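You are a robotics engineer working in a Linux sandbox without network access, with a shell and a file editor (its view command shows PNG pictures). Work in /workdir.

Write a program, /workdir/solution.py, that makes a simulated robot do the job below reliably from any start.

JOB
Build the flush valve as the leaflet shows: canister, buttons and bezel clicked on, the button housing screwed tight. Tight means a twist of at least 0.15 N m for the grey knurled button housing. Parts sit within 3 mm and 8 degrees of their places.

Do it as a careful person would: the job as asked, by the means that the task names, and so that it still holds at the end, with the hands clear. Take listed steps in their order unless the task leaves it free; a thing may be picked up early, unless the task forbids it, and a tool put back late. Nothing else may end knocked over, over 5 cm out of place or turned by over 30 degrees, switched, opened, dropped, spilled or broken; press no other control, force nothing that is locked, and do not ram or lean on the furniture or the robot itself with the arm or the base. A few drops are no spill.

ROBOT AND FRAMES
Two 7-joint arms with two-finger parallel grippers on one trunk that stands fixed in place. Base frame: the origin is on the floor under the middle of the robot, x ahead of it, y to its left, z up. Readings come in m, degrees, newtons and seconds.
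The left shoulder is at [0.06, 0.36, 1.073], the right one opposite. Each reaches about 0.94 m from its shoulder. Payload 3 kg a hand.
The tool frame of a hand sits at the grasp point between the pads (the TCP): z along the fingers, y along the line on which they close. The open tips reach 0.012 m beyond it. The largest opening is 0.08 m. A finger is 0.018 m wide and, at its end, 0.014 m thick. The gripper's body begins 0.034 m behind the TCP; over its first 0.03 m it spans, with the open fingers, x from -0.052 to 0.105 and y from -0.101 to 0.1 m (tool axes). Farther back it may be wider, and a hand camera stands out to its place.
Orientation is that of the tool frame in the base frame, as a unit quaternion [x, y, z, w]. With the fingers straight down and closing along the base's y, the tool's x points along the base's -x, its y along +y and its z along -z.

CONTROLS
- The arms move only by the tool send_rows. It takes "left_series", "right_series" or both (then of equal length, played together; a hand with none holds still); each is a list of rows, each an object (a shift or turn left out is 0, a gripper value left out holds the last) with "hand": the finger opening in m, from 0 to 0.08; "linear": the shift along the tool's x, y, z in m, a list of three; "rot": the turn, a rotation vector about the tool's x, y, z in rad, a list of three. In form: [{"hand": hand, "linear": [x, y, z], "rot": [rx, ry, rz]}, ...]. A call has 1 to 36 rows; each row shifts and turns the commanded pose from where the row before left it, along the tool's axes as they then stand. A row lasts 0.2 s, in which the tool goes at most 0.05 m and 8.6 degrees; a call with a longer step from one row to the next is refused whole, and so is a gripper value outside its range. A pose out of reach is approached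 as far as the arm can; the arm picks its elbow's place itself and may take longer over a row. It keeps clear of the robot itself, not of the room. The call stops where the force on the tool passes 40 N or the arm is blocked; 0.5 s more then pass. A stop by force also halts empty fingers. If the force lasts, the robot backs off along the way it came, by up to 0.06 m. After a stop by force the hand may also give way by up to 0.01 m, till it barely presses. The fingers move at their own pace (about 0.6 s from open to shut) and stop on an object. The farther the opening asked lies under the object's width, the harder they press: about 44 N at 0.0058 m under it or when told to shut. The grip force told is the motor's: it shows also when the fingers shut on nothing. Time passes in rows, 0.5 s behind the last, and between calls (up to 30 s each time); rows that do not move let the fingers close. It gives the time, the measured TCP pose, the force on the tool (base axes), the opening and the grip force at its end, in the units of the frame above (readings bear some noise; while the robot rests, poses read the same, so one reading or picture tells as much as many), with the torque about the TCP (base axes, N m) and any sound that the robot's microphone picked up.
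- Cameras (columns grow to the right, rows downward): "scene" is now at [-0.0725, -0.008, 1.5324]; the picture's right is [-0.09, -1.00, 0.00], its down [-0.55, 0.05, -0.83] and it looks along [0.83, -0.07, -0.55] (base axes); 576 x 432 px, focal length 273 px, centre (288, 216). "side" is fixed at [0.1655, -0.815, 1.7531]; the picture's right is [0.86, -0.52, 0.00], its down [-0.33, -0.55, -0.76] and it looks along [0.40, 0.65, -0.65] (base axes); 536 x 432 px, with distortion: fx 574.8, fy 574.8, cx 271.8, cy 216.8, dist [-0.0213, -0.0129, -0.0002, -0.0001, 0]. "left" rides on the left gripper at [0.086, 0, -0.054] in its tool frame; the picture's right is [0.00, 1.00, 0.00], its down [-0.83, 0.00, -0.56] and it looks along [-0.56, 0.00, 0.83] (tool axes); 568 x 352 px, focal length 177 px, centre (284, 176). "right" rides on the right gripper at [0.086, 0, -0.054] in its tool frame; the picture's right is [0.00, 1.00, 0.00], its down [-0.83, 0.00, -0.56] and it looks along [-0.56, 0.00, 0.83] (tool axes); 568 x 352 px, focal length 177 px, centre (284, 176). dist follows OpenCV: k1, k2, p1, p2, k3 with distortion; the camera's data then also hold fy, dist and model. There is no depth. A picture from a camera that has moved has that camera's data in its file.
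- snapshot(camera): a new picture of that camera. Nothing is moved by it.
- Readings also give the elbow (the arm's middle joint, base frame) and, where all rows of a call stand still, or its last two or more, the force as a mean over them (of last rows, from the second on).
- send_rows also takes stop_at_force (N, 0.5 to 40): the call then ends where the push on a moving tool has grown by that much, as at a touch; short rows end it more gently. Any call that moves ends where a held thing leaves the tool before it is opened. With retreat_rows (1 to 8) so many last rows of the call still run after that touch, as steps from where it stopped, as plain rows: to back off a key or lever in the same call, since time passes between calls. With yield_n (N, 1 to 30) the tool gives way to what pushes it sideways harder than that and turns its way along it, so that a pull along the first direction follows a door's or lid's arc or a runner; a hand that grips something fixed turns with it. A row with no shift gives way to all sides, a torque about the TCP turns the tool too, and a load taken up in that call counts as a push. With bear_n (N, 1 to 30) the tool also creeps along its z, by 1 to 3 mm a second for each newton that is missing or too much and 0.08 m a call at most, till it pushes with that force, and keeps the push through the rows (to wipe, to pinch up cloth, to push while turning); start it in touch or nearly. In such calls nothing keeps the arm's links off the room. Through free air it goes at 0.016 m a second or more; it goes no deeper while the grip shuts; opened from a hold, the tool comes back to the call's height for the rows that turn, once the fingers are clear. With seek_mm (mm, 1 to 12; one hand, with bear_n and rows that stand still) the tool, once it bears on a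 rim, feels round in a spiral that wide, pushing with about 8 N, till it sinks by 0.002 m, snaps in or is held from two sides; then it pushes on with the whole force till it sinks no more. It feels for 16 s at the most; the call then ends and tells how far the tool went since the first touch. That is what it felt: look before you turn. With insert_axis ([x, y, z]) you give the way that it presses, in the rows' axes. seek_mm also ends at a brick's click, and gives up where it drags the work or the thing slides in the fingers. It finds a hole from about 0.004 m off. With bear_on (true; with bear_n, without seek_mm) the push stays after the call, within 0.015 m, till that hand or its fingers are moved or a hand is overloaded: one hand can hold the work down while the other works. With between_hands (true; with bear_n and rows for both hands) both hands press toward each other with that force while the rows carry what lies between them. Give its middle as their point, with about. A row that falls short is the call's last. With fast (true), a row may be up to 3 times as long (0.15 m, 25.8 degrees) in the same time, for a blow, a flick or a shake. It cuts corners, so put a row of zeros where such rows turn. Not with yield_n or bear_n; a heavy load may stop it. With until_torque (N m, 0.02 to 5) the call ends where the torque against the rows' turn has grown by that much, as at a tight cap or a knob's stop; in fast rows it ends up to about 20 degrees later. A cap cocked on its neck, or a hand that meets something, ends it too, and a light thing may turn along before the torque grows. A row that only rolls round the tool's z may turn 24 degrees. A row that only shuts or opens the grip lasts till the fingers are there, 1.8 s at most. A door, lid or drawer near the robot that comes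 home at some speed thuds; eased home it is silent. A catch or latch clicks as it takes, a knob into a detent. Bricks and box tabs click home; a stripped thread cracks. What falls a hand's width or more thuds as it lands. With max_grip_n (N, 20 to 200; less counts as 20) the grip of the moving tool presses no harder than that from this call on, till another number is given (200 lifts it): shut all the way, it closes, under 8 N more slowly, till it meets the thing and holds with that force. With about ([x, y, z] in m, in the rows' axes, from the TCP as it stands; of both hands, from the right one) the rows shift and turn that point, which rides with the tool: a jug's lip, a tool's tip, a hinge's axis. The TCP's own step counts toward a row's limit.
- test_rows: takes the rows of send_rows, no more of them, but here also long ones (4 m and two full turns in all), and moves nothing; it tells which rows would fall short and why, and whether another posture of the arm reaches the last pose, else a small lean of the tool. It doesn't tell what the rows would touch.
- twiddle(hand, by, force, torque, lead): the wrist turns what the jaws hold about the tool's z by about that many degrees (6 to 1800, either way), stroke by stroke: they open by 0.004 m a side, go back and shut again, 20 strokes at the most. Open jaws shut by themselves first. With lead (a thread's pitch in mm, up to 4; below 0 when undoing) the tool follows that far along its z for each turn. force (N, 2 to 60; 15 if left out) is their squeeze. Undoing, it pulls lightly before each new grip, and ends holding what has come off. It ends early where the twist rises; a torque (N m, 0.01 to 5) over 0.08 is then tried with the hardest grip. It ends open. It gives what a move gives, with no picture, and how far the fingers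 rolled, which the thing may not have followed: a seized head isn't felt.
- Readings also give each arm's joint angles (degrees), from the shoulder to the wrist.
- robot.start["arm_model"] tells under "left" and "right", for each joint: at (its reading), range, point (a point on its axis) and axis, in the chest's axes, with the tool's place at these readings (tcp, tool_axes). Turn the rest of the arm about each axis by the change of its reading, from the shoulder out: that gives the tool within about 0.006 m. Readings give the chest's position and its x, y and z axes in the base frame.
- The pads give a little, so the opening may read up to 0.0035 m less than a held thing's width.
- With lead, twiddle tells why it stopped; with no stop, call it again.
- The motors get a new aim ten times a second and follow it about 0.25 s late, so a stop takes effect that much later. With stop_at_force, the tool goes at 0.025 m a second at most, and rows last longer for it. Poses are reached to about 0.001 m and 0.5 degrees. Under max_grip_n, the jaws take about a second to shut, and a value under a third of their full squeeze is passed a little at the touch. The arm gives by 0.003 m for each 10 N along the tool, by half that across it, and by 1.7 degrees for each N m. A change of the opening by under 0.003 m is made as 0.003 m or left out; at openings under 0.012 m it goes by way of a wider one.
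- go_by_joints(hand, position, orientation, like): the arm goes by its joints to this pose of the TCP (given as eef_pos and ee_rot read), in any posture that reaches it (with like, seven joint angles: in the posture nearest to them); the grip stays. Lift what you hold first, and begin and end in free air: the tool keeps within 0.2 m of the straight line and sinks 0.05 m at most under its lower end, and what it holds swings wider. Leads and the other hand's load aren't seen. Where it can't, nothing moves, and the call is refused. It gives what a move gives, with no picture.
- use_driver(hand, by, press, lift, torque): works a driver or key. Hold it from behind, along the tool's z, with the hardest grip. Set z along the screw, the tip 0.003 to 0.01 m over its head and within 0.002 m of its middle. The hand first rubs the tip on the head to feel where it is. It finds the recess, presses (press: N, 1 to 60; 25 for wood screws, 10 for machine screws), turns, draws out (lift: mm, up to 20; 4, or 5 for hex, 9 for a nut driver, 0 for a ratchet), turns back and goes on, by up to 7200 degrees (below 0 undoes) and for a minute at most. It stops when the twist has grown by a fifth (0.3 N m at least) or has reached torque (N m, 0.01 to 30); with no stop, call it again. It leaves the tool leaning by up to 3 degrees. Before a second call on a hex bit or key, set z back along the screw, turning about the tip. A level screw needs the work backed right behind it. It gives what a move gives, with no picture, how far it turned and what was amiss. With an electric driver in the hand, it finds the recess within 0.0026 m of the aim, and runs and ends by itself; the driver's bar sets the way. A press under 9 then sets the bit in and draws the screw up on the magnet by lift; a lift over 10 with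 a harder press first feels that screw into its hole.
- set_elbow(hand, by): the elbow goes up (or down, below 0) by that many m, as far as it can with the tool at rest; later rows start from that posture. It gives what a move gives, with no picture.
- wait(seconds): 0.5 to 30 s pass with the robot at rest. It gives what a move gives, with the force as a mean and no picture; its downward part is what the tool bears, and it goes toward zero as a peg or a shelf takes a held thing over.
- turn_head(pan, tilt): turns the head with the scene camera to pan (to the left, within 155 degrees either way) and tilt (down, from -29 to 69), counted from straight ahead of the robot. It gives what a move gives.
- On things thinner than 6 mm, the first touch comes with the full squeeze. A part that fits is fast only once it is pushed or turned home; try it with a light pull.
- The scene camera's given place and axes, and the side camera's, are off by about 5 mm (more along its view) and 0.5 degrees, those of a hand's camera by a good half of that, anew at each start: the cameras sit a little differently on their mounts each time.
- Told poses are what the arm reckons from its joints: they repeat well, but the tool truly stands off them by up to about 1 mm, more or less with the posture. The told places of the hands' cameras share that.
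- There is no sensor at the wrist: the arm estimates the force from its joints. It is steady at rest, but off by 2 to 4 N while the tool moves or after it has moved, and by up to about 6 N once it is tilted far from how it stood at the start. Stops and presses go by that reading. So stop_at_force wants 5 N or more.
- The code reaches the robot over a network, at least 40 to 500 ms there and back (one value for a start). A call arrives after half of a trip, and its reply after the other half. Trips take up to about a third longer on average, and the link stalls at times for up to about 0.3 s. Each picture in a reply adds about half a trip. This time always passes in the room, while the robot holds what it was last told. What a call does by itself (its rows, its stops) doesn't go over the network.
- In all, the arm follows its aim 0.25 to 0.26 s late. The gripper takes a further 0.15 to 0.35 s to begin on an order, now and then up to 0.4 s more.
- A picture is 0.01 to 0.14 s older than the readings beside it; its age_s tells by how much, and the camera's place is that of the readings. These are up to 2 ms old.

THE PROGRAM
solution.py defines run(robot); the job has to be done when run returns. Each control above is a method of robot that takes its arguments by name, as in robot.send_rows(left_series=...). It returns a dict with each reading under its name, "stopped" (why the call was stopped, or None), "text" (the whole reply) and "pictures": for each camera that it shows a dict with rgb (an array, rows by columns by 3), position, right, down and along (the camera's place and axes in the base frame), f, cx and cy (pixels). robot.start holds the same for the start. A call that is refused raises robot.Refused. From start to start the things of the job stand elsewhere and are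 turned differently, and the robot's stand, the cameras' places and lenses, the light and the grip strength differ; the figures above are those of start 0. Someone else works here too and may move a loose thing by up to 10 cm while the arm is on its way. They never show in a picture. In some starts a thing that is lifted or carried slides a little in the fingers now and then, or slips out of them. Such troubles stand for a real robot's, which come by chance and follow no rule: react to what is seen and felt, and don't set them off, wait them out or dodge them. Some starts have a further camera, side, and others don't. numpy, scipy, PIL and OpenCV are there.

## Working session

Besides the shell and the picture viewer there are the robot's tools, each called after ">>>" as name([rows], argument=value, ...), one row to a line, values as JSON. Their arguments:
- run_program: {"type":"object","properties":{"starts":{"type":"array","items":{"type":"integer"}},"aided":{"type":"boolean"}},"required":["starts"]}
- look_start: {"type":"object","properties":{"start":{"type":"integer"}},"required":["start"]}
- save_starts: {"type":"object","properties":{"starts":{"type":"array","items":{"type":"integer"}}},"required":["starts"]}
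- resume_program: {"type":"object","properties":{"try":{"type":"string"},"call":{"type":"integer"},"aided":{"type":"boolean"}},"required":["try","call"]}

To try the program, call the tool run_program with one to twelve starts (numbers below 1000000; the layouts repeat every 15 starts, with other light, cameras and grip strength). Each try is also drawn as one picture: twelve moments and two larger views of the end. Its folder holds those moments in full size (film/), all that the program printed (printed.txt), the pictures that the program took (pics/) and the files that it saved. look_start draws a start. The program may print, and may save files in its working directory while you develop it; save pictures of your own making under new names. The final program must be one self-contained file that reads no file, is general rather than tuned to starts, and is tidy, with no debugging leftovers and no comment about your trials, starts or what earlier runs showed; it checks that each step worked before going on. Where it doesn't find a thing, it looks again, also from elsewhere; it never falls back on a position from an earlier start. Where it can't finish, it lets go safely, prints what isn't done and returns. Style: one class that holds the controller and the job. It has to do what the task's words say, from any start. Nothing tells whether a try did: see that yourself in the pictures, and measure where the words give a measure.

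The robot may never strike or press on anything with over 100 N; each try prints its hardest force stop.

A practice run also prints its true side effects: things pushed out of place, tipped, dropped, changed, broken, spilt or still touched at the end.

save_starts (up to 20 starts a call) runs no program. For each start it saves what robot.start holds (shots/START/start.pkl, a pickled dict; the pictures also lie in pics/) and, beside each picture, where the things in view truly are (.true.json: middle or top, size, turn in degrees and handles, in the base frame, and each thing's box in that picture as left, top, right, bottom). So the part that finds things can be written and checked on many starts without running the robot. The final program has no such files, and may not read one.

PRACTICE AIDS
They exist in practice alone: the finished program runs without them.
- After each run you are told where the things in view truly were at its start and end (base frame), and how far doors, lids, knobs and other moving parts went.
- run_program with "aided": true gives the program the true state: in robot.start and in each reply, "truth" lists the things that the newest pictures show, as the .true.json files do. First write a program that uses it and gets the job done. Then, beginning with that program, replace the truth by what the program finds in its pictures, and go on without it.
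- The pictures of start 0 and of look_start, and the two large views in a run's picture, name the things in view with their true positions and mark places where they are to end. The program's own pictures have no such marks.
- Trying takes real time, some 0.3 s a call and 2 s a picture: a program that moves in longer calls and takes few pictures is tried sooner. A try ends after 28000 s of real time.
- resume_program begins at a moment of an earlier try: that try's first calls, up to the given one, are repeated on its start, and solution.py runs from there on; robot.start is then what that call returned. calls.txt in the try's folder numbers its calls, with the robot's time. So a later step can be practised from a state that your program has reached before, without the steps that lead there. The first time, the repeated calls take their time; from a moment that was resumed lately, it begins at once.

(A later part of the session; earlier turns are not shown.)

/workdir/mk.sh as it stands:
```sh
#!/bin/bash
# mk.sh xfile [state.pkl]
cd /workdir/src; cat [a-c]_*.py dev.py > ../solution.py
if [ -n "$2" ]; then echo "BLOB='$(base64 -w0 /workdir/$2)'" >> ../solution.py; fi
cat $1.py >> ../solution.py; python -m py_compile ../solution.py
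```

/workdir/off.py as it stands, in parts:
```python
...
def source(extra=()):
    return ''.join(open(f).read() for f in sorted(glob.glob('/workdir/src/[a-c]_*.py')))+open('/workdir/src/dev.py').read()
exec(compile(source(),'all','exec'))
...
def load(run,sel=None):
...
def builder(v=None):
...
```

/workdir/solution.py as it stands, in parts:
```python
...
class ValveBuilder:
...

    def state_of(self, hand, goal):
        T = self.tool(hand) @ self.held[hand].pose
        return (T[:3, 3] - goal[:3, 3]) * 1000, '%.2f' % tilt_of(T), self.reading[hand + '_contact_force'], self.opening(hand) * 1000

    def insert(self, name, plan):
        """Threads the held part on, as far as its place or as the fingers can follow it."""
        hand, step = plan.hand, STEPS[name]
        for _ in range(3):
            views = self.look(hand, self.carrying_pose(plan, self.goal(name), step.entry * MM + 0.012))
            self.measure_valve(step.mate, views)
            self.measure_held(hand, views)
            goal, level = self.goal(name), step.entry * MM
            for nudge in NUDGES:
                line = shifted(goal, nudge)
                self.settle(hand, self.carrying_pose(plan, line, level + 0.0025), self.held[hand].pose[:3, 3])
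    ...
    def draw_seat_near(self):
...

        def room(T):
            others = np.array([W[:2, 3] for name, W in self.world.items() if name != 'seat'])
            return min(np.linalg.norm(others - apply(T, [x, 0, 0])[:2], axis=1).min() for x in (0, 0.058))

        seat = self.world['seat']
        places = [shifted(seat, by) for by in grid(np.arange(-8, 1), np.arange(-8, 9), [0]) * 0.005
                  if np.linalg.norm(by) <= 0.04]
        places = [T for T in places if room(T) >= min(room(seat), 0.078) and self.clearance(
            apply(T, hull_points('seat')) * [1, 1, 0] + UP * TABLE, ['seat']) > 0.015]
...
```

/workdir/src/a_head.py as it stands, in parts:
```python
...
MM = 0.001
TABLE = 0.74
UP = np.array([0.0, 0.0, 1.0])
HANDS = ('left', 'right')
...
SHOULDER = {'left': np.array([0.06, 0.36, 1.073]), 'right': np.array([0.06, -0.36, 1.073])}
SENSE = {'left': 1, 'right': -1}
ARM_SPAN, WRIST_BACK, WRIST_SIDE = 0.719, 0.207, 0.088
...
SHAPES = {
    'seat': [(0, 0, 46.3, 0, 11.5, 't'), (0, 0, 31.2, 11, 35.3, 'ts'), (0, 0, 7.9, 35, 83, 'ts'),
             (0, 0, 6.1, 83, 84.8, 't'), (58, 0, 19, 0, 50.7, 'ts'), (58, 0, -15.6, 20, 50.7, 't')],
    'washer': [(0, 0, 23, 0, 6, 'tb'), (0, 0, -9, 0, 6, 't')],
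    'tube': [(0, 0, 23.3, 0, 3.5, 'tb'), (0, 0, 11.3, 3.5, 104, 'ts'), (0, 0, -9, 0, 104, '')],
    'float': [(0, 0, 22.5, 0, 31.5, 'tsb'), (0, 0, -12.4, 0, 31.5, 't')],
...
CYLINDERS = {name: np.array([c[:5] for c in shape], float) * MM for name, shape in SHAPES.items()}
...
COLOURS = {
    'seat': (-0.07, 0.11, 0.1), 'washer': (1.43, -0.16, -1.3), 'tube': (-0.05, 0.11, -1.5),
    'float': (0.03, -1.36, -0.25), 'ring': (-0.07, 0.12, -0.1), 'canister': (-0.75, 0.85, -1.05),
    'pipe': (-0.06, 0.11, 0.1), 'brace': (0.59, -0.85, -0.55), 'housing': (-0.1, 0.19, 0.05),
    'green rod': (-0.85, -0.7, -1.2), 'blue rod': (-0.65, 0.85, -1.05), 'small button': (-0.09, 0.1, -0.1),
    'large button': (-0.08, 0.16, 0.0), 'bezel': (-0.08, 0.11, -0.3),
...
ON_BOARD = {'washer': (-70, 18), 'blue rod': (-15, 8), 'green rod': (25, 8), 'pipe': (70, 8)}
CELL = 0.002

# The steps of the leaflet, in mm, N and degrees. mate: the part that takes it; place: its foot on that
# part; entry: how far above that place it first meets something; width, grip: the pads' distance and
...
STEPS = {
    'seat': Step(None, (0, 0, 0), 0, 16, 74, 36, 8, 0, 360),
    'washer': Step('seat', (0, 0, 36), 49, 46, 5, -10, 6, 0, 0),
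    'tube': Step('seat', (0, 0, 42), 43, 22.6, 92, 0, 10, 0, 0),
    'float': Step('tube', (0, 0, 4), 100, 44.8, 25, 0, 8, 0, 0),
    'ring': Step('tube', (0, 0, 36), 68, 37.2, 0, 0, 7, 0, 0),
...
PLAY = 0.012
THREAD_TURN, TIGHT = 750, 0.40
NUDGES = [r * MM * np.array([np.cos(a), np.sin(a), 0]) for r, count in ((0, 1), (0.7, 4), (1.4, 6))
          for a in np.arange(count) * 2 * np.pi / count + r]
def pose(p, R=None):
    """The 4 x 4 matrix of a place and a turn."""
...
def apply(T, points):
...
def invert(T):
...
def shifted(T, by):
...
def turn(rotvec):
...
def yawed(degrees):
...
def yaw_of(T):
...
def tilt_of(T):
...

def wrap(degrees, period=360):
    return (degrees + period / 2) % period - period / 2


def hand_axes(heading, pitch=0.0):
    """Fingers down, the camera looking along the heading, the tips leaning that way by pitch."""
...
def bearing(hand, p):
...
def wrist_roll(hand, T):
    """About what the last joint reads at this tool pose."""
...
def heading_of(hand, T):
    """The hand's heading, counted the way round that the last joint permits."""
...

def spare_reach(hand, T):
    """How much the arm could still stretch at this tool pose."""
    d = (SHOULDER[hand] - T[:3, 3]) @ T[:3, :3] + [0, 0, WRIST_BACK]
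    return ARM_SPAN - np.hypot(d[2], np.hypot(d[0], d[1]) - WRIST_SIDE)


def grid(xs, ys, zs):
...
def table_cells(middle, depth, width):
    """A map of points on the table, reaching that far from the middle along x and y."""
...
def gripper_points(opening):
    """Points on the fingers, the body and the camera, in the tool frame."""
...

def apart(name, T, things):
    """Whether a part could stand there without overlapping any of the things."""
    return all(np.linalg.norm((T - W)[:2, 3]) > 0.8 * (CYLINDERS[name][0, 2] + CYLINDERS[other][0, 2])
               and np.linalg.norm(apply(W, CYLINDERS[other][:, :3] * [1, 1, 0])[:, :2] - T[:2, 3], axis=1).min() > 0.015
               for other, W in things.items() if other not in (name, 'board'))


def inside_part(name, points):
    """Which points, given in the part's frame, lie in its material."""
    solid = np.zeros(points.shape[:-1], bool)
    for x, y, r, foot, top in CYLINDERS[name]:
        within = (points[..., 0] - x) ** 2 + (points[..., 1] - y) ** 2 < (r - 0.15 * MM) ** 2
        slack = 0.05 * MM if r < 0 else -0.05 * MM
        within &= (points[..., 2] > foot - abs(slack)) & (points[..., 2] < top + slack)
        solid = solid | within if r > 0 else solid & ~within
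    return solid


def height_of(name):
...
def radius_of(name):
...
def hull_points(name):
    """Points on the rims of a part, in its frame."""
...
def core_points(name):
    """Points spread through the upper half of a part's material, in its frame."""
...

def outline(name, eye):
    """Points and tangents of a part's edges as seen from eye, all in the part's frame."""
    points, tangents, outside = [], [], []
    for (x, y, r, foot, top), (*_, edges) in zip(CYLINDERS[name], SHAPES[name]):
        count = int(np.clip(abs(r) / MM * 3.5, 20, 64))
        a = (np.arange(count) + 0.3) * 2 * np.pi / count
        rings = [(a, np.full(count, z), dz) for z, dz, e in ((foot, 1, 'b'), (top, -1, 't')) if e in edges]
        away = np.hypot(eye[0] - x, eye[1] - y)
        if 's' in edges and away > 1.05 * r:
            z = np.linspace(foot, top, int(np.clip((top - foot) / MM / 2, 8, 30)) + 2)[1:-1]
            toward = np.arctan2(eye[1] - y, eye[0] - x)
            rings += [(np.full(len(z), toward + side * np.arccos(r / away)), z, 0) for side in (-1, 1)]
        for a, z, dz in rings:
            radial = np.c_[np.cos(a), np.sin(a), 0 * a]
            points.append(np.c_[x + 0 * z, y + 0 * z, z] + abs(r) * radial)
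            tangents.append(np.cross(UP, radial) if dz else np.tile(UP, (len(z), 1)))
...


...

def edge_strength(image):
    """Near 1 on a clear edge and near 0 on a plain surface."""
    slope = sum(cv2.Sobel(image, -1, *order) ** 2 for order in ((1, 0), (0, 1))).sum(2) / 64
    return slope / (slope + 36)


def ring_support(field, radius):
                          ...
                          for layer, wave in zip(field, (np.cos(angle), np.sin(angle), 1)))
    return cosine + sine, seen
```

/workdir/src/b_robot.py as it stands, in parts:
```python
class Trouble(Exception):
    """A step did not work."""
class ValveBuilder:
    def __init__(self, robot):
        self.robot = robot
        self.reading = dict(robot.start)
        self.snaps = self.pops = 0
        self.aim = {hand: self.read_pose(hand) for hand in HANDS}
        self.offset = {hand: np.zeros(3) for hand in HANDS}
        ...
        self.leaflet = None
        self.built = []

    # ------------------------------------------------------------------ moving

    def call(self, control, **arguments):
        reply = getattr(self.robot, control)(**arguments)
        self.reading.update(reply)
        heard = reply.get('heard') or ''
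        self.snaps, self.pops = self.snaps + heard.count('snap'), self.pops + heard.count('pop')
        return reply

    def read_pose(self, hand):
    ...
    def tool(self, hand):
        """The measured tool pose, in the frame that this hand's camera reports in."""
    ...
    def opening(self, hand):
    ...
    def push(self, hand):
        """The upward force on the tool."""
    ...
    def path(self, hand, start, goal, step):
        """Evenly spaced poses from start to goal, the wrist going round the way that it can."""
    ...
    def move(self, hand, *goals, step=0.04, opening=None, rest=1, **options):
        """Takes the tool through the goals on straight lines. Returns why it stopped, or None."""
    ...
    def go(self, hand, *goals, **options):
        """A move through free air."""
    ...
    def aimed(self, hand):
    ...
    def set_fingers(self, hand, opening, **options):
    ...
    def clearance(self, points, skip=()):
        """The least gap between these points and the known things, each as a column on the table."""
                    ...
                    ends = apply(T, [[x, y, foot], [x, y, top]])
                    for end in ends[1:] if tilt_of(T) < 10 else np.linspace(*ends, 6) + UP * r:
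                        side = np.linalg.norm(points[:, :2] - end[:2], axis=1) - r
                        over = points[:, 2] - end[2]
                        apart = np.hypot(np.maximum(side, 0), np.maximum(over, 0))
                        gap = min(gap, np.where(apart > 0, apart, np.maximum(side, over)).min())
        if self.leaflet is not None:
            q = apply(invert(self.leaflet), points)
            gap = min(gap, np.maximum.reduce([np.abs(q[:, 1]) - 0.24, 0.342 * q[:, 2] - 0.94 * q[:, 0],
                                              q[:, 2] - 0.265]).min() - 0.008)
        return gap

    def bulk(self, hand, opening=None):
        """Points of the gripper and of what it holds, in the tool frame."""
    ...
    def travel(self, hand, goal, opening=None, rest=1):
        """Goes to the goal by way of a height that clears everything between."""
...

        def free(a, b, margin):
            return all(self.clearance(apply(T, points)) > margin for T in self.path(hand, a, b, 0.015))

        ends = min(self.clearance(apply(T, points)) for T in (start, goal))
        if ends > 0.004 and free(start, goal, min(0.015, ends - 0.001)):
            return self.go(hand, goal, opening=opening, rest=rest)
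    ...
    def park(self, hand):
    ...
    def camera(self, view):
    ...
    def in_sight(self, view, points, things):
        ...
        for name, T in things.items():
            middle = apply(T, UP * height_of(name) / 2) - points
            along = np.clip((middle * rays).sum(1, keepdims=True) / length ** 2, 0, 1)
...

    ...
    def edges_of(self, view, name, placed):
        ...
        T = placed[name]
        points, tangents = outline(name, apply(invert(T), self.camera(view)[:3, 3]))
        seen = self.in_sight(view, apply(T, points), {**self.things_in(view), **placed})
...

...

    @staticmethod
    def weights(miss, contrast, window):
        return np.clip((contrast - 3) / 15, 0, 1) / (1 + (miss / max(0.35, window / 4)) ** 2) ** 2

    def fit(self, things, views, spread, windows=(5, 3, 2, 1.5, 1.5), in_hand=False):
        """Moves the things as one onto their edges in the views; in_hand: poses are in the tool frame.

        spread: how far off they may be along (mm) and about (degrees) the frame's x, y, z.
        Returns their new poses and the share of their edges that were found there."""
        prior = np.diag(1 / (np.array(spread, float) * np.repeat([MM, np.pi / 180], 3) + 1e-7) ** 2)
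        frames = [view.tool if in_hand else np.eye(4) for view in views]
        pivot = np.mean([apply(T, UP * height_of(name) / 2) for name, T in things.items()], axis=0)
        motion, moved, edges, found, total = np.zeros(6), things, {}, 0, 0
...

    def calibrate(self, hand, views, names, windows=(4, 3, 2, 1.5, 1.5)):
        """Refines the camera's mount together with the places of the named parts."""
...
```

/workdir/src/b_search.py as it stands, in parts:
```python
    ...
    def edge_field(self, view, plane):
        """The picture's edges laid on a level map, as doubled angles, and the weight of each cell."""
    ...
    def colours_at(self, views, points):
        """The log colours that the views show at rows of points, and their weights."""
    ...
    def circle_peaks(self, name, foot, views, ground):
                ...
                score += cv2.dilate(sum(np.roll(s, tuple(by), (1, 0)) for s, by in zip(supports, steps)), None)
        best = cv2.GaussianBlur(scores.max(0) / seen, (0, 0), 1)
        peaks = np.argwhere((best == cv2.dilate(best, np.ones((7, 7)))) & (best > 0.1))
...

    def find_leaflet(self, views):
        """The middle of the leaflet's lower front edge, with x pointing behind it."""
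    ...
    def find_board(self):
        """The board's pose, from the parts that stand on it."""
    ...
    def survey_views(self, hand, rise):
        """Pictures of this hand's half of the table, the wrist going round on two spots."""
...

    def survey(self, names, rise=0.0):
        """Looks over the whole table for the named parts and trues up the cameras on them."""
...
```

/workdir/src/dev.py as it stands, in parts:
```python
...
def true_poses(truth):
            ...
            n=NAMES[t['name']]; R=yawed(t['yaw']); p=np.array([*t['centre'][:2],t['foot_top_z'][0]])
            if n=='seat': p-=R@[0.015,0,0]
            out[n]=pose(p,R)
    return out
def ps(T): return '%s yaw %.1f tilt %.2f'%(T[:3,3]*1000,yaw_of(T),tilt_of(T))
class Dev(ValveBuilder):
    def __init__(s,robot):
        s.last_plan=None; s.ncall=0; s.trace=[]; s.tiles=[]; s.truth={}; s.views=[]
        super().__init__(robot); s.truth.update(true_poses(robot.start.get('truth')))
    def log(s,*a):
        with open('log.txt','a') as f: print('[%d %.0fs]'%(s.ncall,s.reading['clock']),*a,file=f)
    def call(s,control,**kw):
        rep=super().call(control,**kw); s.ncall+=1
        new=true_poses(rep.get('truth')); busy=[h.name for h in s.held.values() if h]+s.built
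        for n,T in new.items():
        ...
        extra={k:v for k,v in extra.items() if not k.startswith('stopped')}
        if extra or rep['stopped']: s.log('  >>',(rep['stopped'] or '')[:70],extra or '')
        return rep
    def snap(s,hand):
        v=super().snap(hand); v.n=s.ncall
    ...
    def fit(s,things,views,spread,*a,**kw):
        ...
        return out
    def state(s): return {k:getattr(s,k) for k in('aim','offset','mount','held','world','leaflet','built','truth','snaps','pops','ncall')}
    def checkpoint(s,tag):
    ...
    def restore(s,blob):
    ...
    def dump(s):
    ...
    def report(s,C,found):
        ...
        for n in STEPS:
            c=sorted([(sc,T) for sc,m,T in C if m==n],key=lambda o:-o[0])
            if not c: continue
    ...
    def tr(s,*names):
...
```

```bash
cd /workdir && head -8 runs/019_start121/log.txt | cut -c1-200; ls runs/019_start121/film runs/019_start121/pics | head -30; python -c "
import pickle;print(pickle.load(open('leaflets.pkl','rb')))"; python - <<'E'
import json,glob
for s in range(15):
    f=glob.glob(f'/workdir/shots/{s}/pics/*scene*.true.json')
    if not f: continue
    d=json.load(open(f[0]))
    L=d if isinstance(d,list) else d.get('things',d)
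    if s==0: print([t['name'] for t in L]); print(L[0])
E
cat o2.py
```

```text
[44 85s] found seat 58/43 wash 58/2 tube 44/10 floa 55/7 ring 54/22 cani 41/4 pipe 54/23 brac 45/20 hous 45/30 gree 30/2 blue 44/19 smal 33/29 larg 59/27 beze 50/29
[44 85s] found seat 61/44 wash 61/2 tube 54/9 floa 68/7 ring 58/22 cani 48/5 pipe 62/25 brac 51/22 hous 54/31 gree 36/3 blue 53/20 smal 35/30 larg 62/27 beze 52/29
[44 85s] leaflet 0.6626449315569012
[44 85s] mount left [ 4.32 -0.65 -5.1 ] [-0.2   0.21 -0.15]
[44 85s] mount right [ 0.05  0.82 -3.11] [-0.14  0.03  0.15]
[44 85s] leaflet [ 894. -128.  740.] yaw 0.0 tilt 0.00
[44 85s] err seat 1.2 wash 0.8 tube 0.8 floa 1.0 ring 0.7 cani 0.8 pipe 0.4 brac 0.3 hous 0.7 gree 1.2 blue 0.6 smal 1.0 larg 0.9 beze 1.3 boar 0.6
[44 85s] == checkpoint survey
runs/019_start121/film:
00_0s.png
01_18s.png
02_24s.png
03_38s.png
04_44s.png
05_59s.png
06_65s.png
07_79s.png
08_85s.png
09_124s.png
10_132s.png
11_146s.png

runs/019_start121/pics:
000_left.json
000_left.png
000_right.json
000_right.png
000_scene.json
000_scene.png
000_side.json
000_side.png
004_left.json
004_left.png
007_left.json
007_left.png
009_left.json
009_left.png
012_left.json
{6: {'name': 'leaflet', 'centre': [1.054, -0.115, 0.873], 'size': [0.42, 0.193, 0.265], 'yaw': -92.0, 'tilt': 0, 'foot_top_z': [0.74, 1.005]}, 0: {'name': 'leaflet', 'centre': [1.068, 0.04, 0.873], 'size': [0.42, 0.193, 0.265], 'yaw': -107.0, 'tilt': 0, 'foot_top_z': [0.74, 1.005]}, 13: {'name': 'leaflet', 'centre': [1.046, 0.031, 0.873], 'size': [0.42, 0.193, 0.265], 'yaw': -97.0, 'tilt': 0, 'foot_top_z': [0.74, 1.005]}, 11: {'name': 'leaflet', 'centre': [1.024, -0.112, 0.873], 'size': [0.42, 0.193, 0.265], 'yaw': -101.0, 'tilt': 0, 'foot_top_z': [0.74, 1.005]}, 1: {'name': 'leaflet', 'centre': [0.987,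 -0.127, 0.873], 'size': [0.42, 0.193, 0.265], 'yaw': -90.0, 'tilt': 0, 'foot_top_z': [0.74, 1.005]}, 12: {'name': 'leaflet', 'centre': [1.031, -0.102, 0.873], 'size': [0.42, 0.193, 0.265], 'yaw': -85.0, 'tilt': 0, 'foot_top_z': [0.74, 1.005]}, 7: {'name': 'leaflet', 'centre': [1.108, 0.112, 0.873], 'size': [0.42, 0.193, 0.265], 'yaw': -85.0, 'tilt': 0, 'foot_top_z': [0.74, 1.005]}, 9: {'name': 'leaflet', 'centre': [1.036, 0.126, 0.873], 'size': [0.42, 0.193, 0.265], 'yaw': -101.0, 'tilt': 0, 'foot_top_z': [0.74, 1.005]}, 2: {'name': 'leaflet', 'centre': [1.016, -0.092, 0.873], 'size': [0.42, 0.193, 0.265], 'yaw': -84.0, 'tilt': 0, 'foot_top_z': [0.74, 1.005]}}
['valve seat', 'red seal washer', 'black piston tube', 'yellow float', 'steel weight ring', 'white overflow pipe', 'orange pipe brace', 'blue push rod', 'green push rod', 'blue valve canister', 'grey knurled button housing', 'large flush button', 'small flush button', 'chrome button bezel']
{'name': 'valve seat', 'centre': [0.748, 0.018, 0.782], 'size': [0.124, 0.094, 0.085], 'yaw': -122.0, 'tilt': 0, 'foot_top_z': [0.74, 0.825], 'box': [249, 251, 277, 276]}
from off import *
def layout(s):
    th={}
    for f in glob.glob(f'shots/{s}/pics/*.true.json'):
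        for t in json.load(open(f))['things']: th[t['name']]=t
    w=true_poses(th.values())
    if 'board' not in w: w['board']=pose((w['washer'][:3,3]+w['pipe'][:3,3])/2*[1,1,0]+UP*TABLE,w['pipe'][:3,:3])
    return w
if __name__=='__main__':
  for s in range(15):
    b=builder(); b.world=layout(s); b.built=['seat']; out=[]
    b.log=lambda *a:out.append(str(a)); b.grasp=lambda *a:None; b.go=lambda *a,**k:None; b.set_down=lambda p,g:b.world.update(seat=g)
    t=time.time(); b.draw_seat_near()
    for n in list(STEPS)[1:]:
        try:
            p=b.plan(n,b.goal(n),STEPS[n].entry*MM); out.append('%s:%s p%d %d>%d d%d %.1f'%(n[:4],p.hand[0],round(180-tilt_of(p.pick)),round(wrist_roll(p.hand,p.pick)),round(wrist_roll(p.hand,p.place)),round(p.drop*1000),p.score))
        except Trouble as e: out.append('**'+n+' FAIL**')
        b.world[n]=b.goal(n); b.built.append(n)
        if n=='housing': b.world[n]=b.world[n]@pose([0,0,-0.006],yawed(-THREAD_TURN))
    print(s,'%.1fs'%(time.time()-t),' | '.join(out))
```

View /workdir/runs/019_start121/film.png

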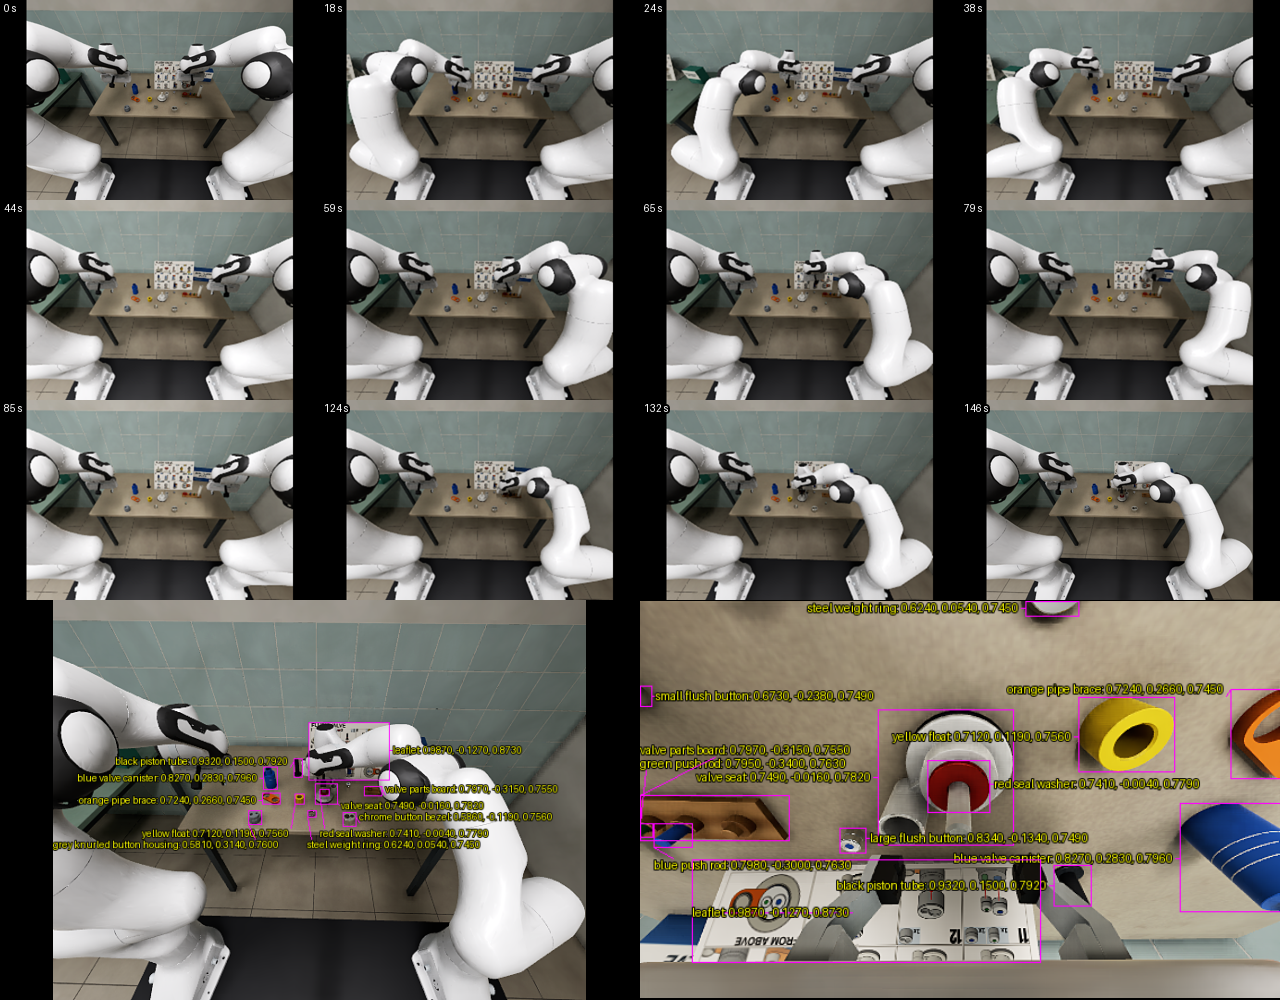

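```bash
cd /workdir && cat > /tmp/t.py <<'E'
from off import *
for r in ('019_start120','019_start128','019_start124'):
    D=pickle.load(open('runs/%s/trace.pkl'%r,'rb'))
    L=[x for x in D['trace'] if x[1]!='fit']
    for i,(n,c,kw,text,truth) in enumerate(L):
        if 'left the tool' in text:
            print(r,n,c,kw); print(text[:900] if r.endswith('128') else re.findall(r'\w+_(?:gripper_width|grasp_force|eef_pos).*',text))
            for k in range(-1,5): print('   ',L[i+k][0],[t for t in L[i+k][4] or [] if t['name'] in ('black piston tube' if r[-1]!='0' else 'green push rod')])
            break
E
python /tmp/t.py | cut -c1-400; cat kin.py | head -60
```

```text
019_start120 328 send_rows {'right_series': 10}
['left_eef_pos: [0.5393, 0.4201, 0.9917]', 'left_gripper_width: 0.0603', 'left_grasp_force: 0.0', 'right_eef_pos: [0.7418, -0.056, 0.9526]', 'right_gripper_width: 0.0', 'right_grasp_force: 26.2']
    327 [{'name': 'green push rod', 'centre': [0.787, -0.304, 0.803], 'size': [0.01, 0.01, 0.03], 'yaw': -96.0, 'tilt': 0, 'foot_top_z': [0.788, 0.818]}]
    328 [{'name': 'green push rod', 'centre': [0.751, -0.105, 0.746], 'size': [0.01, 0.01, 0.03], 'yaw': -115.0, 'tilt': 84, 'foot_top_z': [0.74, 0.753]}]
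    329 [{'name': 'green push rod', 'centre': [0.753, -0.109, 0.745], 'size': [0.01, 0.01, 0.03], 'yaw': -164.0, 'tilt': 90, 'foot_top_z': [0.74, 0.75]}]
    330 [{'name': 'green push rod', 'centre': [0.753, -0.109, 0.745], 'size': [0.01, 0.01, 0.03], 'yaw': -164.0, 'tilt': 90, 'foot_top_z': [0.74, 0.75]}]
    331 [{'name': 'green push rod', 'centre': [0.753, -0.109, 0.745], 'size': [0.01, 0.01, 0.03], 'yaw': -164.0, 'tilt': 90, 'foot_top_z': [0.74, 0.75]}]
    332 [{'name': 'green push rod', 'centre': [0.753, -0.109, 0.745], 'size': [0.01, 0.01, 0.03], 'yaw': -164.0, 'tilt': 90, 'foot_top_z': [0.74, 0.75]}]
019_start128 102 send_rows {'left_series': 5}
clock: 240.7
left_eef_pos: [0.7785, 0.0413, 0.939]
left_ee_rot: [0.235, 0.968, -0.022, 0.085]
left_contact_force: [0.2, -2.2, -0.3]
left_mean force: [-0.21, -2.28, -0.43]
left_moment: [0.08, 0.1, -0.07]
left_gripper_width: 0.0
left_grasp_force: 29.1
left_joint angles: [10.7, 47.8, 19.2, 71.2, -16.4, 53.4, 4.1]
left_elbow: [0.3359, 0.2798, 1.227]
right_eef_pos: [0.5391, -0.4195, 0.9934]
right_ee_rot: [0.062, 0.998, -0.001, -0.001]
right_contact_force: [-1.3, 0.6, -2.6]
right_mean force: [-1.07, 0.66, -2.39]
right_moment: [0.07, -0.25, 0.24]
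right_gripper_width: 0.058
right_grasp_force: 0.0
right_joint angles: [-11.5, -5.1, 4.4, 136.9, 0.4, 48.3, -0.2]
right_elbow: [0.1139, -0.3651, 1.3949]
left joints allow a turn about the tool's z of: [230.0, -130.0]
chest position: [-0.0001, -0.0001, 1.0732]
chest axes: [[1.0, -0.0001, 0.0001], [0.0001, 1.0, 0.0001], [-0.0001, -0.0001, 1.0]]
head pan, 
    101 [{'name': 'black piston tube', 'centre': [0.826, 0.123, 0.832], 'size': [0.047, 0.045, 0.104], 'yaw': -75.0, 'tilt': 0, 'foot_top_z': [0.78, 0.884]}]
    102 [{'name': 'black piston tube', 'centre': [0.833, 0.124, 0.758], 'size': [0.047, 0.045, 0.104], 'yaw': -28.0, 'tilt': 97, 'foot_top_z': [0.73, 0.787]}]
    103 [{'name': 'black piston tube', 'centre': [0.833, 0.124, 0.757], 'size': [0.047, 0.045, 0.104], 'yaw': -29.0, 'tilt': 97, 'foot_top_z': [0.729, 0.785]}]
    104 [{'name': 'black piston tube', 'centre': [0.833, 0.124, 0.757], 'size': [0.047, 0.045, 0.104], 'yaw': -29.0, 'tilt': 97, 'foot_top_z': [0.729, 0.785]}]
    105 [{'name': 'black piston tube', 'centre': [0.833, 0.124, 0.757], 'size': [0.047, 0.045, 0.104], 'yaw': -29.0, 'tilt': 97, 'foot_top_z': [0.729, 0.785]}]
    106 [{'name': 'black piston tube', 'centre': [0.833, 0.124, 0.757], 'size': [0.047, 0.045, 0.104], 'yaw': -29.0, 'tilt': 97, 'foot_top_z': [0.729, 0.785]}]
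019_start124 79 send_rows {'left_series': 4}
['left_eef_pos: [0.8355, 0.0876, 0.8724]', 'left_gripper_width: 0.0', 'left_grasp_force: 30.7', 'right_eef_pos: [0.5408, -0.4191, 0.9935]', 'right_gripper_width: 0.058', 'right_grasp_force: 0.1']
    78 [{'name': 'black piston tube', 'centre': [0.836, 0.088, 0.792], 'size': [0.047, 0.045, 0.104], 'yaw': -70.0, 'tilt': 0, 'foot_top_z': [0.74, 0.844]}]
    79 [{'name': 'black piston tube', 'centre': [0.833, 0.09, 0.792], 'size': [0.047, 0.045, 0.104], 'yaw': -73.0, 'tilt': 0, 'foot_top_z': [0.74, 0.844]}]
    80 [{'name': 'black piston tube', 'centre': [0.833, 0.09, 0.792], 'size': [0.047, 0.045, 0.104], 'yaw': -73.0, 'tilt': 0, 'foot_top_z': [0.74, 0.844]}]
    81 [{'name': 'black piston tube', 'centre': [0.833, 0.09, 0.792], 'size': [0.047, 0.045, 0.104], 'yaw': -73.0, 'tilt': 0, 'foot_top_z': [0.74, 0.844]}]
    82 [{'name': 'black piston tube', 'centre': [0.833, 0.09, 0.792], 'size': [0.047, 0.045, 0.104], 'yaw': -73.0, 'tilt': 0, 'foot_top_z': [0.74, 0.844]}]
    83 [{'name': 'black piston tube', 'centre': [0.833, 0.09, 0.792], 'size': [0.047, 0.045, 0.104], 'yaw': -73.0, 'tilt': 0, 'foot_top_z': [0.74, 0.844]}]
import numpy as np, pickle
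from scipy.spatial.transform import Rotation as Rot
from scipy.optimize import least_squares
class Arm:
    def __init__(s,m,chest):
        s.at=np.radians(m['at']); s.rng=np.radians(m['range']); s.pt=np.array(m['point'])+chest; s.ax=np.array(m['axis']); s.ax/=np.linalg.norm(s.ax,axis=1)[:,None]
        s.tcp=np.array(m['tcp'])+chest; s.R=Rot.from_matrix(np.array(m['tool_axes']).T).as_matrix()
    def fk(s,q):
        R=np.eye(3);t=np.zeros(3)
        for i in range(7):
            Ri=Rot.from_rotvec(s.ax[i]*(q[i]-s.at[i])).as_matrix()
            t=t+R@(s.pt[i]-Ri@s.pt[i]); R=R@Ri
        return R@s.tcp+t,R@s.R
    def ik(s,p,R,q0):
        def f(q):
            pp,RR=s.fk(q)
            return np.r_[(pp-p)*1000,Rot.from_matrix(RR@R.T).as_rotvec()*500,0.05*(q-q0)]
        r=least_squares(f,np.clip(q0,s.rng[:,0]+1e-3,s.rng[:,1]-1e-3),bounds=(s.rng[:,0],s.rng[:,1]))
        return r.x,np.linalg.norm(r.fun[:6])
if __name__=='__main__':
    from base import down
    st=pickle.load(open('shots/0/start.pkl','rb'))
    A=Arm(st['arm_model']['left'],np.array(st['chest position']))
    P=A.pt
    print(np.linalg.norm(P[3]-P[0]),np.linalg.norm(P[4]-P[3]))
    for e in (6,15,20,25,27,30,35,40,50,60):
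        q=A.at.copy(); q[3]=np.radians(e)
        Ri=Rot.from_rotvec(A.ax[3]*(q[3]-A.at[3])).as_matrix()
        print(e,np.linalg.norm(P[3]+Ri@(P[4]-P[3])-P[0]))
    L=pickle.load(open('runs/002_start6/log.pkl','rb'))
    for l in L: print(l['st']['right_joint angles'])
    print(L[0]['st']['truth'][:2])
    for z in (0.75,0.8,0.85,0.9,0.95,1.0):
        row=[]
        for pitch in (0,10,20,30,45,60,80):
            th=np.radians(pitch)
            wx=-0.207*np.sin(th)-0.088*np.cos(th); wz=z+0.207*np.cos(th)-0.088*np.sin(th)-1.073
            row.append(np.sqrt(0.712**2-wz**2)-wx)
        print(z,np.round(row,3))
```

```bash
cd /workdir && cp -r src src_v1 && python - <<'E'
import re
p='src/a_head.py'; s=open(p).read()
s=s.replace('''def spare_reach(hand, T):
    """How much the arm could still stretch at this tool pose."""
    d = (SHOULDER[hand] - T[:3, 3]) @ T[:3, :3] + [0, 0, WRIST_BACK]
    return ARM_SPAN - np.hypot(d[2], np.hypot(d[0], d[1]) - WRIST_SIDE)
''','''def wrist_centre(hand, T):
    back = (SHOULDER[hand] - T[:3, 3]) * [1, 1, 0]
    back -= (back @ T[:3, 2]) * T[:3, 2]
    return T[:3, 3] - WRIST_BACK * T[:3, 2] + WRIST_SIDE * back / np.linalg.norm(back)


def spare_reach(hand, T):
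    """How much the arm could still stretch at this tool pose."""
    return ARM_SPAN - np.linalg.norm(wrist_centre(hand, T) - SHOULDER[hand])
''')
s=s.replace('''def wrap(degrees''','''def toppled(T):
    return tilt_of(T) > 45


def difference(A, B):
    """How far two poses are apart, a radian counting as 0.1 m."""
    return np.linalg.norm((A - B)[:3, 3]) + 0.1 * Rotation.from_matrix(A[:3, :3] @ B[:3, :3].T).magnitude()


def wrap(degrees''')
a=s.index('def apart('); b=s.index('def inside_part')
s=s[:a]+'''def middle_of(name, T):
    return apply(T, UP * height_of(name) / 2)


def lying_pose(name, p, heading):
    """A part that lies on its side with its middle over p, its top end pointing along the heading."""
    foot, stem = CYLINDERS[name][0, 2], STEPS[name].width * MM / 2
    dip = np.arctan2(foot - stem, height_of(name)) if name == 'tube' else 0.0
    R = yawed(heading) @ turn([0, np.pi / 2 + dip, 0])
    return pose(p - R[:, 2] * [1, 1, 0] * height_of(name) / 2 + UP * foot * np.cos(dip), R)


def apart(name, T, things):
    """Whether a part could be there without overlapping any of the things."""
    p = middle_of(name, T)[:2]
    return all(np.linalg.norm(middle_of(other, W)[:2] - p) > 0.8 * (CYLINDERS[name][0, 2] + CYLINDERS[other][0, 2])
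               and np.linalg.norm(apply(W, CYLINDERS[other][:, :3] * [1, 1, 0])[:, :2] - p, axis=1).min() > 0.015
               for other, W in things.items() if other not in (name, 'board'))


def touches(name, points, margin):
    """Whether any of the points, given in the part's frame, comes within the margin of its outside."""
    return any(np.any((np.hypot(points[:, 0] - x, points[:, 1] - y) < r + margin)
                      & (points[:, 2] > foot - margin) & (points[:, 2] < top + margin))
               for x, y, r, foot, top in CYLINDERS[name])


'''+s[b:]
s=s.replace('''def outline(name, eye):
    """Points and tangents of a part's edges as seen from eye, all in the part's frame."""
    points, tangents, outside = [], [], []
    for (x, y, r, foot, top), (*_, edges) in zip(CYLINDERS[name], SHAPES[name]):
''','''def outline(name, eye, lying):
    """Points and tangents of a part's edges as seen from eye, all in the part's frame."""
    points, tangents, outside = [], [], []
    for (x, y, r, foot, top), (*_, edges) in zip(CYLINDERS[name], SHAPES[name]):
        edges = 'tbs' if lying and r > 0 else edges
''')
s=s.replace('''

def edge_strength''','''
def edge_strength''')
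s=s.replace('''    return cosine + sine, seen
''','''    return cosine + sine, seen


def side_view(name, heading):
    """A filter for the outline of a lying part from above: positive on its ends, negative on its sides."""
    cells = int(np.hypot(height_of(name) / 2, radius_of(name)) / CELL) + 4
    x, y = np.meshgrid(*[np.arange(-cells, cells + 1) * CELL] * 2)
    along, across = np.moveaxis(np.stack([x, y], -1) @ yawed(heading)[:2, :2], -1, 0)
    along, across, lines = along + height_of(name) / 2, np.abs(across), 0
    for _, _, r, foot, top in CYLINDERS[name][CYLINDERS[name][:, 2] > 0]:
        lines = lines - np.exp(-((across - 1.06 * r) / (CELL + 0.05 * r)) ** 2) * ((along > foot) & (along < top))
        lines = lines + sum(np.exp(-((along - end) / (CELL + 0.1 * r)) ** 2) for end in (foot, top)) * (across < r) / 2
    return np.float32(lines / np.abs(lines).sum())


def peaks_of(scores, count):
    """The best local peaks in a stack of score maps, as (score, layer, row, column)."""
    best = cv2.GaussianBlur(scores.max(0), (0, 0), 1)
    cells = np.argwhere((best == cv2.dilate(best, np.ones((7, 7)))) & (best > 0.1))
    return sorted(((best[i, j], scores[:, i, j].argmax(), i, j) for i, j in cells), reverse=True)[:count]
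''')
s=s.replace("THREAD_TURN, TIGHT = 750, 0.40","THREAD_TURN, TIGHT = 750, 0.26")
s=s.replace("((0, 1), (0.7, 4), (1.4, 6))","((0, 1), (0.7, 4), (1.4, 6))")
open(p,'w').write(s)

p='src/b_robot.py'; s=open(p).read()
s=s.replace("        self.snaps = self.pops = 0\n","        self.clicks = 0\n")
s=s.replace('''        self.built = []
''','''        self.built = []
        self.lost = {}
        self.false_leads = []
        self.home = None
        self.turned = 0.0
        self.attempt = 0
        self.dice = np.random.default_rng(0)
''')
s=s.replace('''        reply = getattr(self.robot, control)(**arguments)
        self.reading.update(reply)
        heard = reply.get('heard') or ''
        self.snaps, self.pops = self.snaps + heard.count('snap'), self.pops + heard.count('pop')
        return reply
''','''        """Uses a control, counts the clicks that are heard, and notices when a part leaves the fingers."""
        reply = getattr(self.robot, control)(**arguments)
        self.reading.update(reply)
        self.note(control, arguments, reply)
        heard = reply.get('heard') or ''
        self.clicks += heard.count('snap') - heard.count('pop')
        for hand, held in self.held.items():
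            if held and (self.opening(hand) < STEPS[held.name].width * MM - 0.006
                         or 'left the tool' in (reply['stopped'] or '')):
                self.aim[hand], self.held[hand] = self.read_pose(hand), None
                self.world[held.name] = self.tool(hand) @ held.pose
                raise self.missing(held.name, f'the {held.name} slipped out of the fingers')
        return reply

    def missing(self, name, why):
        """Notes that a part has to be looked for, and gives the trouble to raise."""
        if name in self.built:
            self.lost['seat'] = self.world['seat'][:3, 3]
        else:
            self.lost[name] = middle_of(name, self.world.pop(name))
        return Trouble(why)
''')
s=s.replace('''np.abs(q[:, 1]) - 0.24, 0.342 * q[:, 2] - 0.94 * q[:, 0],
                                              q[:, 2] - 0.265]).min() - 0.008)''','''np.abs(q[:, 1]) - 0.213, 0.342 * q[:, 2] - 0.94 * q[:, 0],
                                              q[:, 2] - 0.265]).min() - 0.005)''')
s=s.replace('''        def free(a, b, margin):
            return all(self.clearance(apply(T, points)) > margin for T in self.path(hand, a, b, 0.015))

        ends = min(self.clearance(apply(T, points)) for T in (start, goal))
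''','''        def room(T):
            return min(self.clearance(apply(T, points)), apply(T, points)[:, 2].min() - TABLE + 0.004)

        def free(a, b, margin):
            return all(room(T) > margin for T in self.path(hand, a, b, 0.015))

        ends = min(room(start), room(goal))
''')
s=s.replace("outline(name, apply(invert(T), self.camera(view)[:3, 3]))","outline(name, apply(invert(T), self.camera(view)[:3, 3]), toppled(T))")
s=s.replace("middle = apply(T, UP * height_of(name) / 2) - points","middle = middle_of(name, T) - points")
s=s.replace("np.mean([apply(T, UP * height_of(name) / 2) for name, T in things.items()], axis=0)","np.mean([middle_of(name, T) for name, T in things.items()], axis=0)")
s=s.replace("for end in ends[1:] if tilt_of(T) < 10 else np.linspace(*ends, 6) + UP * r:","for end in np.linspace(*ends, 8) + UP * r if toppled(T) else ends[1:]:")
s=s.replace('''                        apart = np.hypot(np.maximum(side, 0), np.maximum(over, 0))
                        gap = min(gap, np.where(apart > 0, apart, np.maximum(side, over)).min())''','''                        outside = np.hypot(np.maximum(side, 0), np.maximum(over, 0))
                        gap = min(gap, np.where(outside > 0, outside, np.maximum(side, over)).min())''')
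open(p,'w').write(s)

p='src/b_search.py'; s=open(p).read()
a=s.index("        best = cv2.GaussianBlur(scores.max(0) / seen"); b=s.index("    @staticmethod\n    def assign")
s=s[:a]+'''        return [(score, pose(ground[i, j] + UP * foot, yawed(yaws[k])))
                for score, k, i, j in peaks_of(scores / seen, 100)]

    def line_peaks(self, name, foot, views, ground):
        """The poses on the ground, raised by foot, at which the views show something like a lying part."""
        axis = middle_of(name, lying_pose(name, UP * foot, 0))
        cosine, sine, weight = sum(np.array(self.edge_field(view, ground + axis)) for view in views)
        headings = np.arange(0, 360, 6)
        scores = np.array([cv2.filter2D(np.float32((cosine * np.cos(a) + sine * np.sin(a)) / (weight + 0.5)), -1,
                                        side_view(name, heading))
                           for heading, a in zip(headings, np.radians(2 * headings))])
        return [(score, lying_pose(name, ground[i, j] + UP * foot, headings[k]))
                for score, k, i, j in peaks_of(scores, 100)]

    def by_colour(self, name, peaks, views, middle):
        """The peaks (score, pose), their scores weighed by how well the colour there suits the part."""
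        if not peaks:
            return []
        colours, weights = self.colours_at(views, table_cells(middle, 0.25, 0.25)[::5, ::5])
        table = np.median(colours[weights > 0.2], axis=0)
        colours, weights = self.colours_at(views, np.array([apply(T, core_points(name)) for _, T in peaks]))
        alike = np.exp(-(((colours - table - COLOURS[name]) / [0.45, 0.45, 1.0]) ** 2).sum(-1))
        alike = (alike * weights).sum((0, 2)) / (weights.sum((0, 2)) + 1)
        return sorted(((score * np.sqrt(share), T) for (score, T), share in zip(peaks, alike)), key=lambda p: -p[0])

    def search(self, name, views, middle, size, lying=False):
        """Candidates (score, pose) for a part within size of a place, on the table or on the board."""
        ground, peaks = table_cells(middle, size, size), []
        feet = {0, 8 if lying else ON_BOARD[name][1]} if name in ON_BOARD else {0}
        for foot in feet:
            weight = 1 if lying or foot == max(feet) else 0.7
            found = (self.line_peaks if lying else self.circle_peaks)(name, foot * MM, views, ground)
            peaks += [(score * weight, T) for score, T in found]
        return self.by_colour(name, peaks, views, middle)

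'''+s[b:]
a=s.index("    @staticmethod\n    def assign"); b=s.index("    def find_leaflet")
s=s[:a]+'''    @staticmethod
    def assign(candidates):
        """The best poses for the parts at which none overlaps another."""
        options = [(0.0, {})]
        for name, peaks in candidates.items():
            best = sorted((peak for peak in peaks if peak[0] > 0.15), key=lambda peak: -peak[0])[:8]
            options += [(total + score, {**chosen, name: T}) for total, chosen in options for score, T in best
                        if apart(name, T, chosen)]
            options = sorted(options, key=lambda option: -option[0])[:60]
        return options[0][1]

'''+s[b:]
a=s.index("    def survey(self")
s=s[:a]+'''    def survey(self, rise):
        """Looks over the whole table for the parts and trues up the cameras on them."""
        for hand in HANDS:
            self.park(hand)
        views = {hand: self.survey_views(hand, rise) for hand in HANDS}
        for windows in ((8, 6, 4, 3, 2), (4, 3, 2, 1.5, 1.5)):
            candidates = {name: sum((self.search(name, views[hand], HALF[hand], 0.29) for hand in HANDS), [])
                          for name in STEPS}
            self.world = self.assign(candidates)
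            self.report(candidates, self.world)
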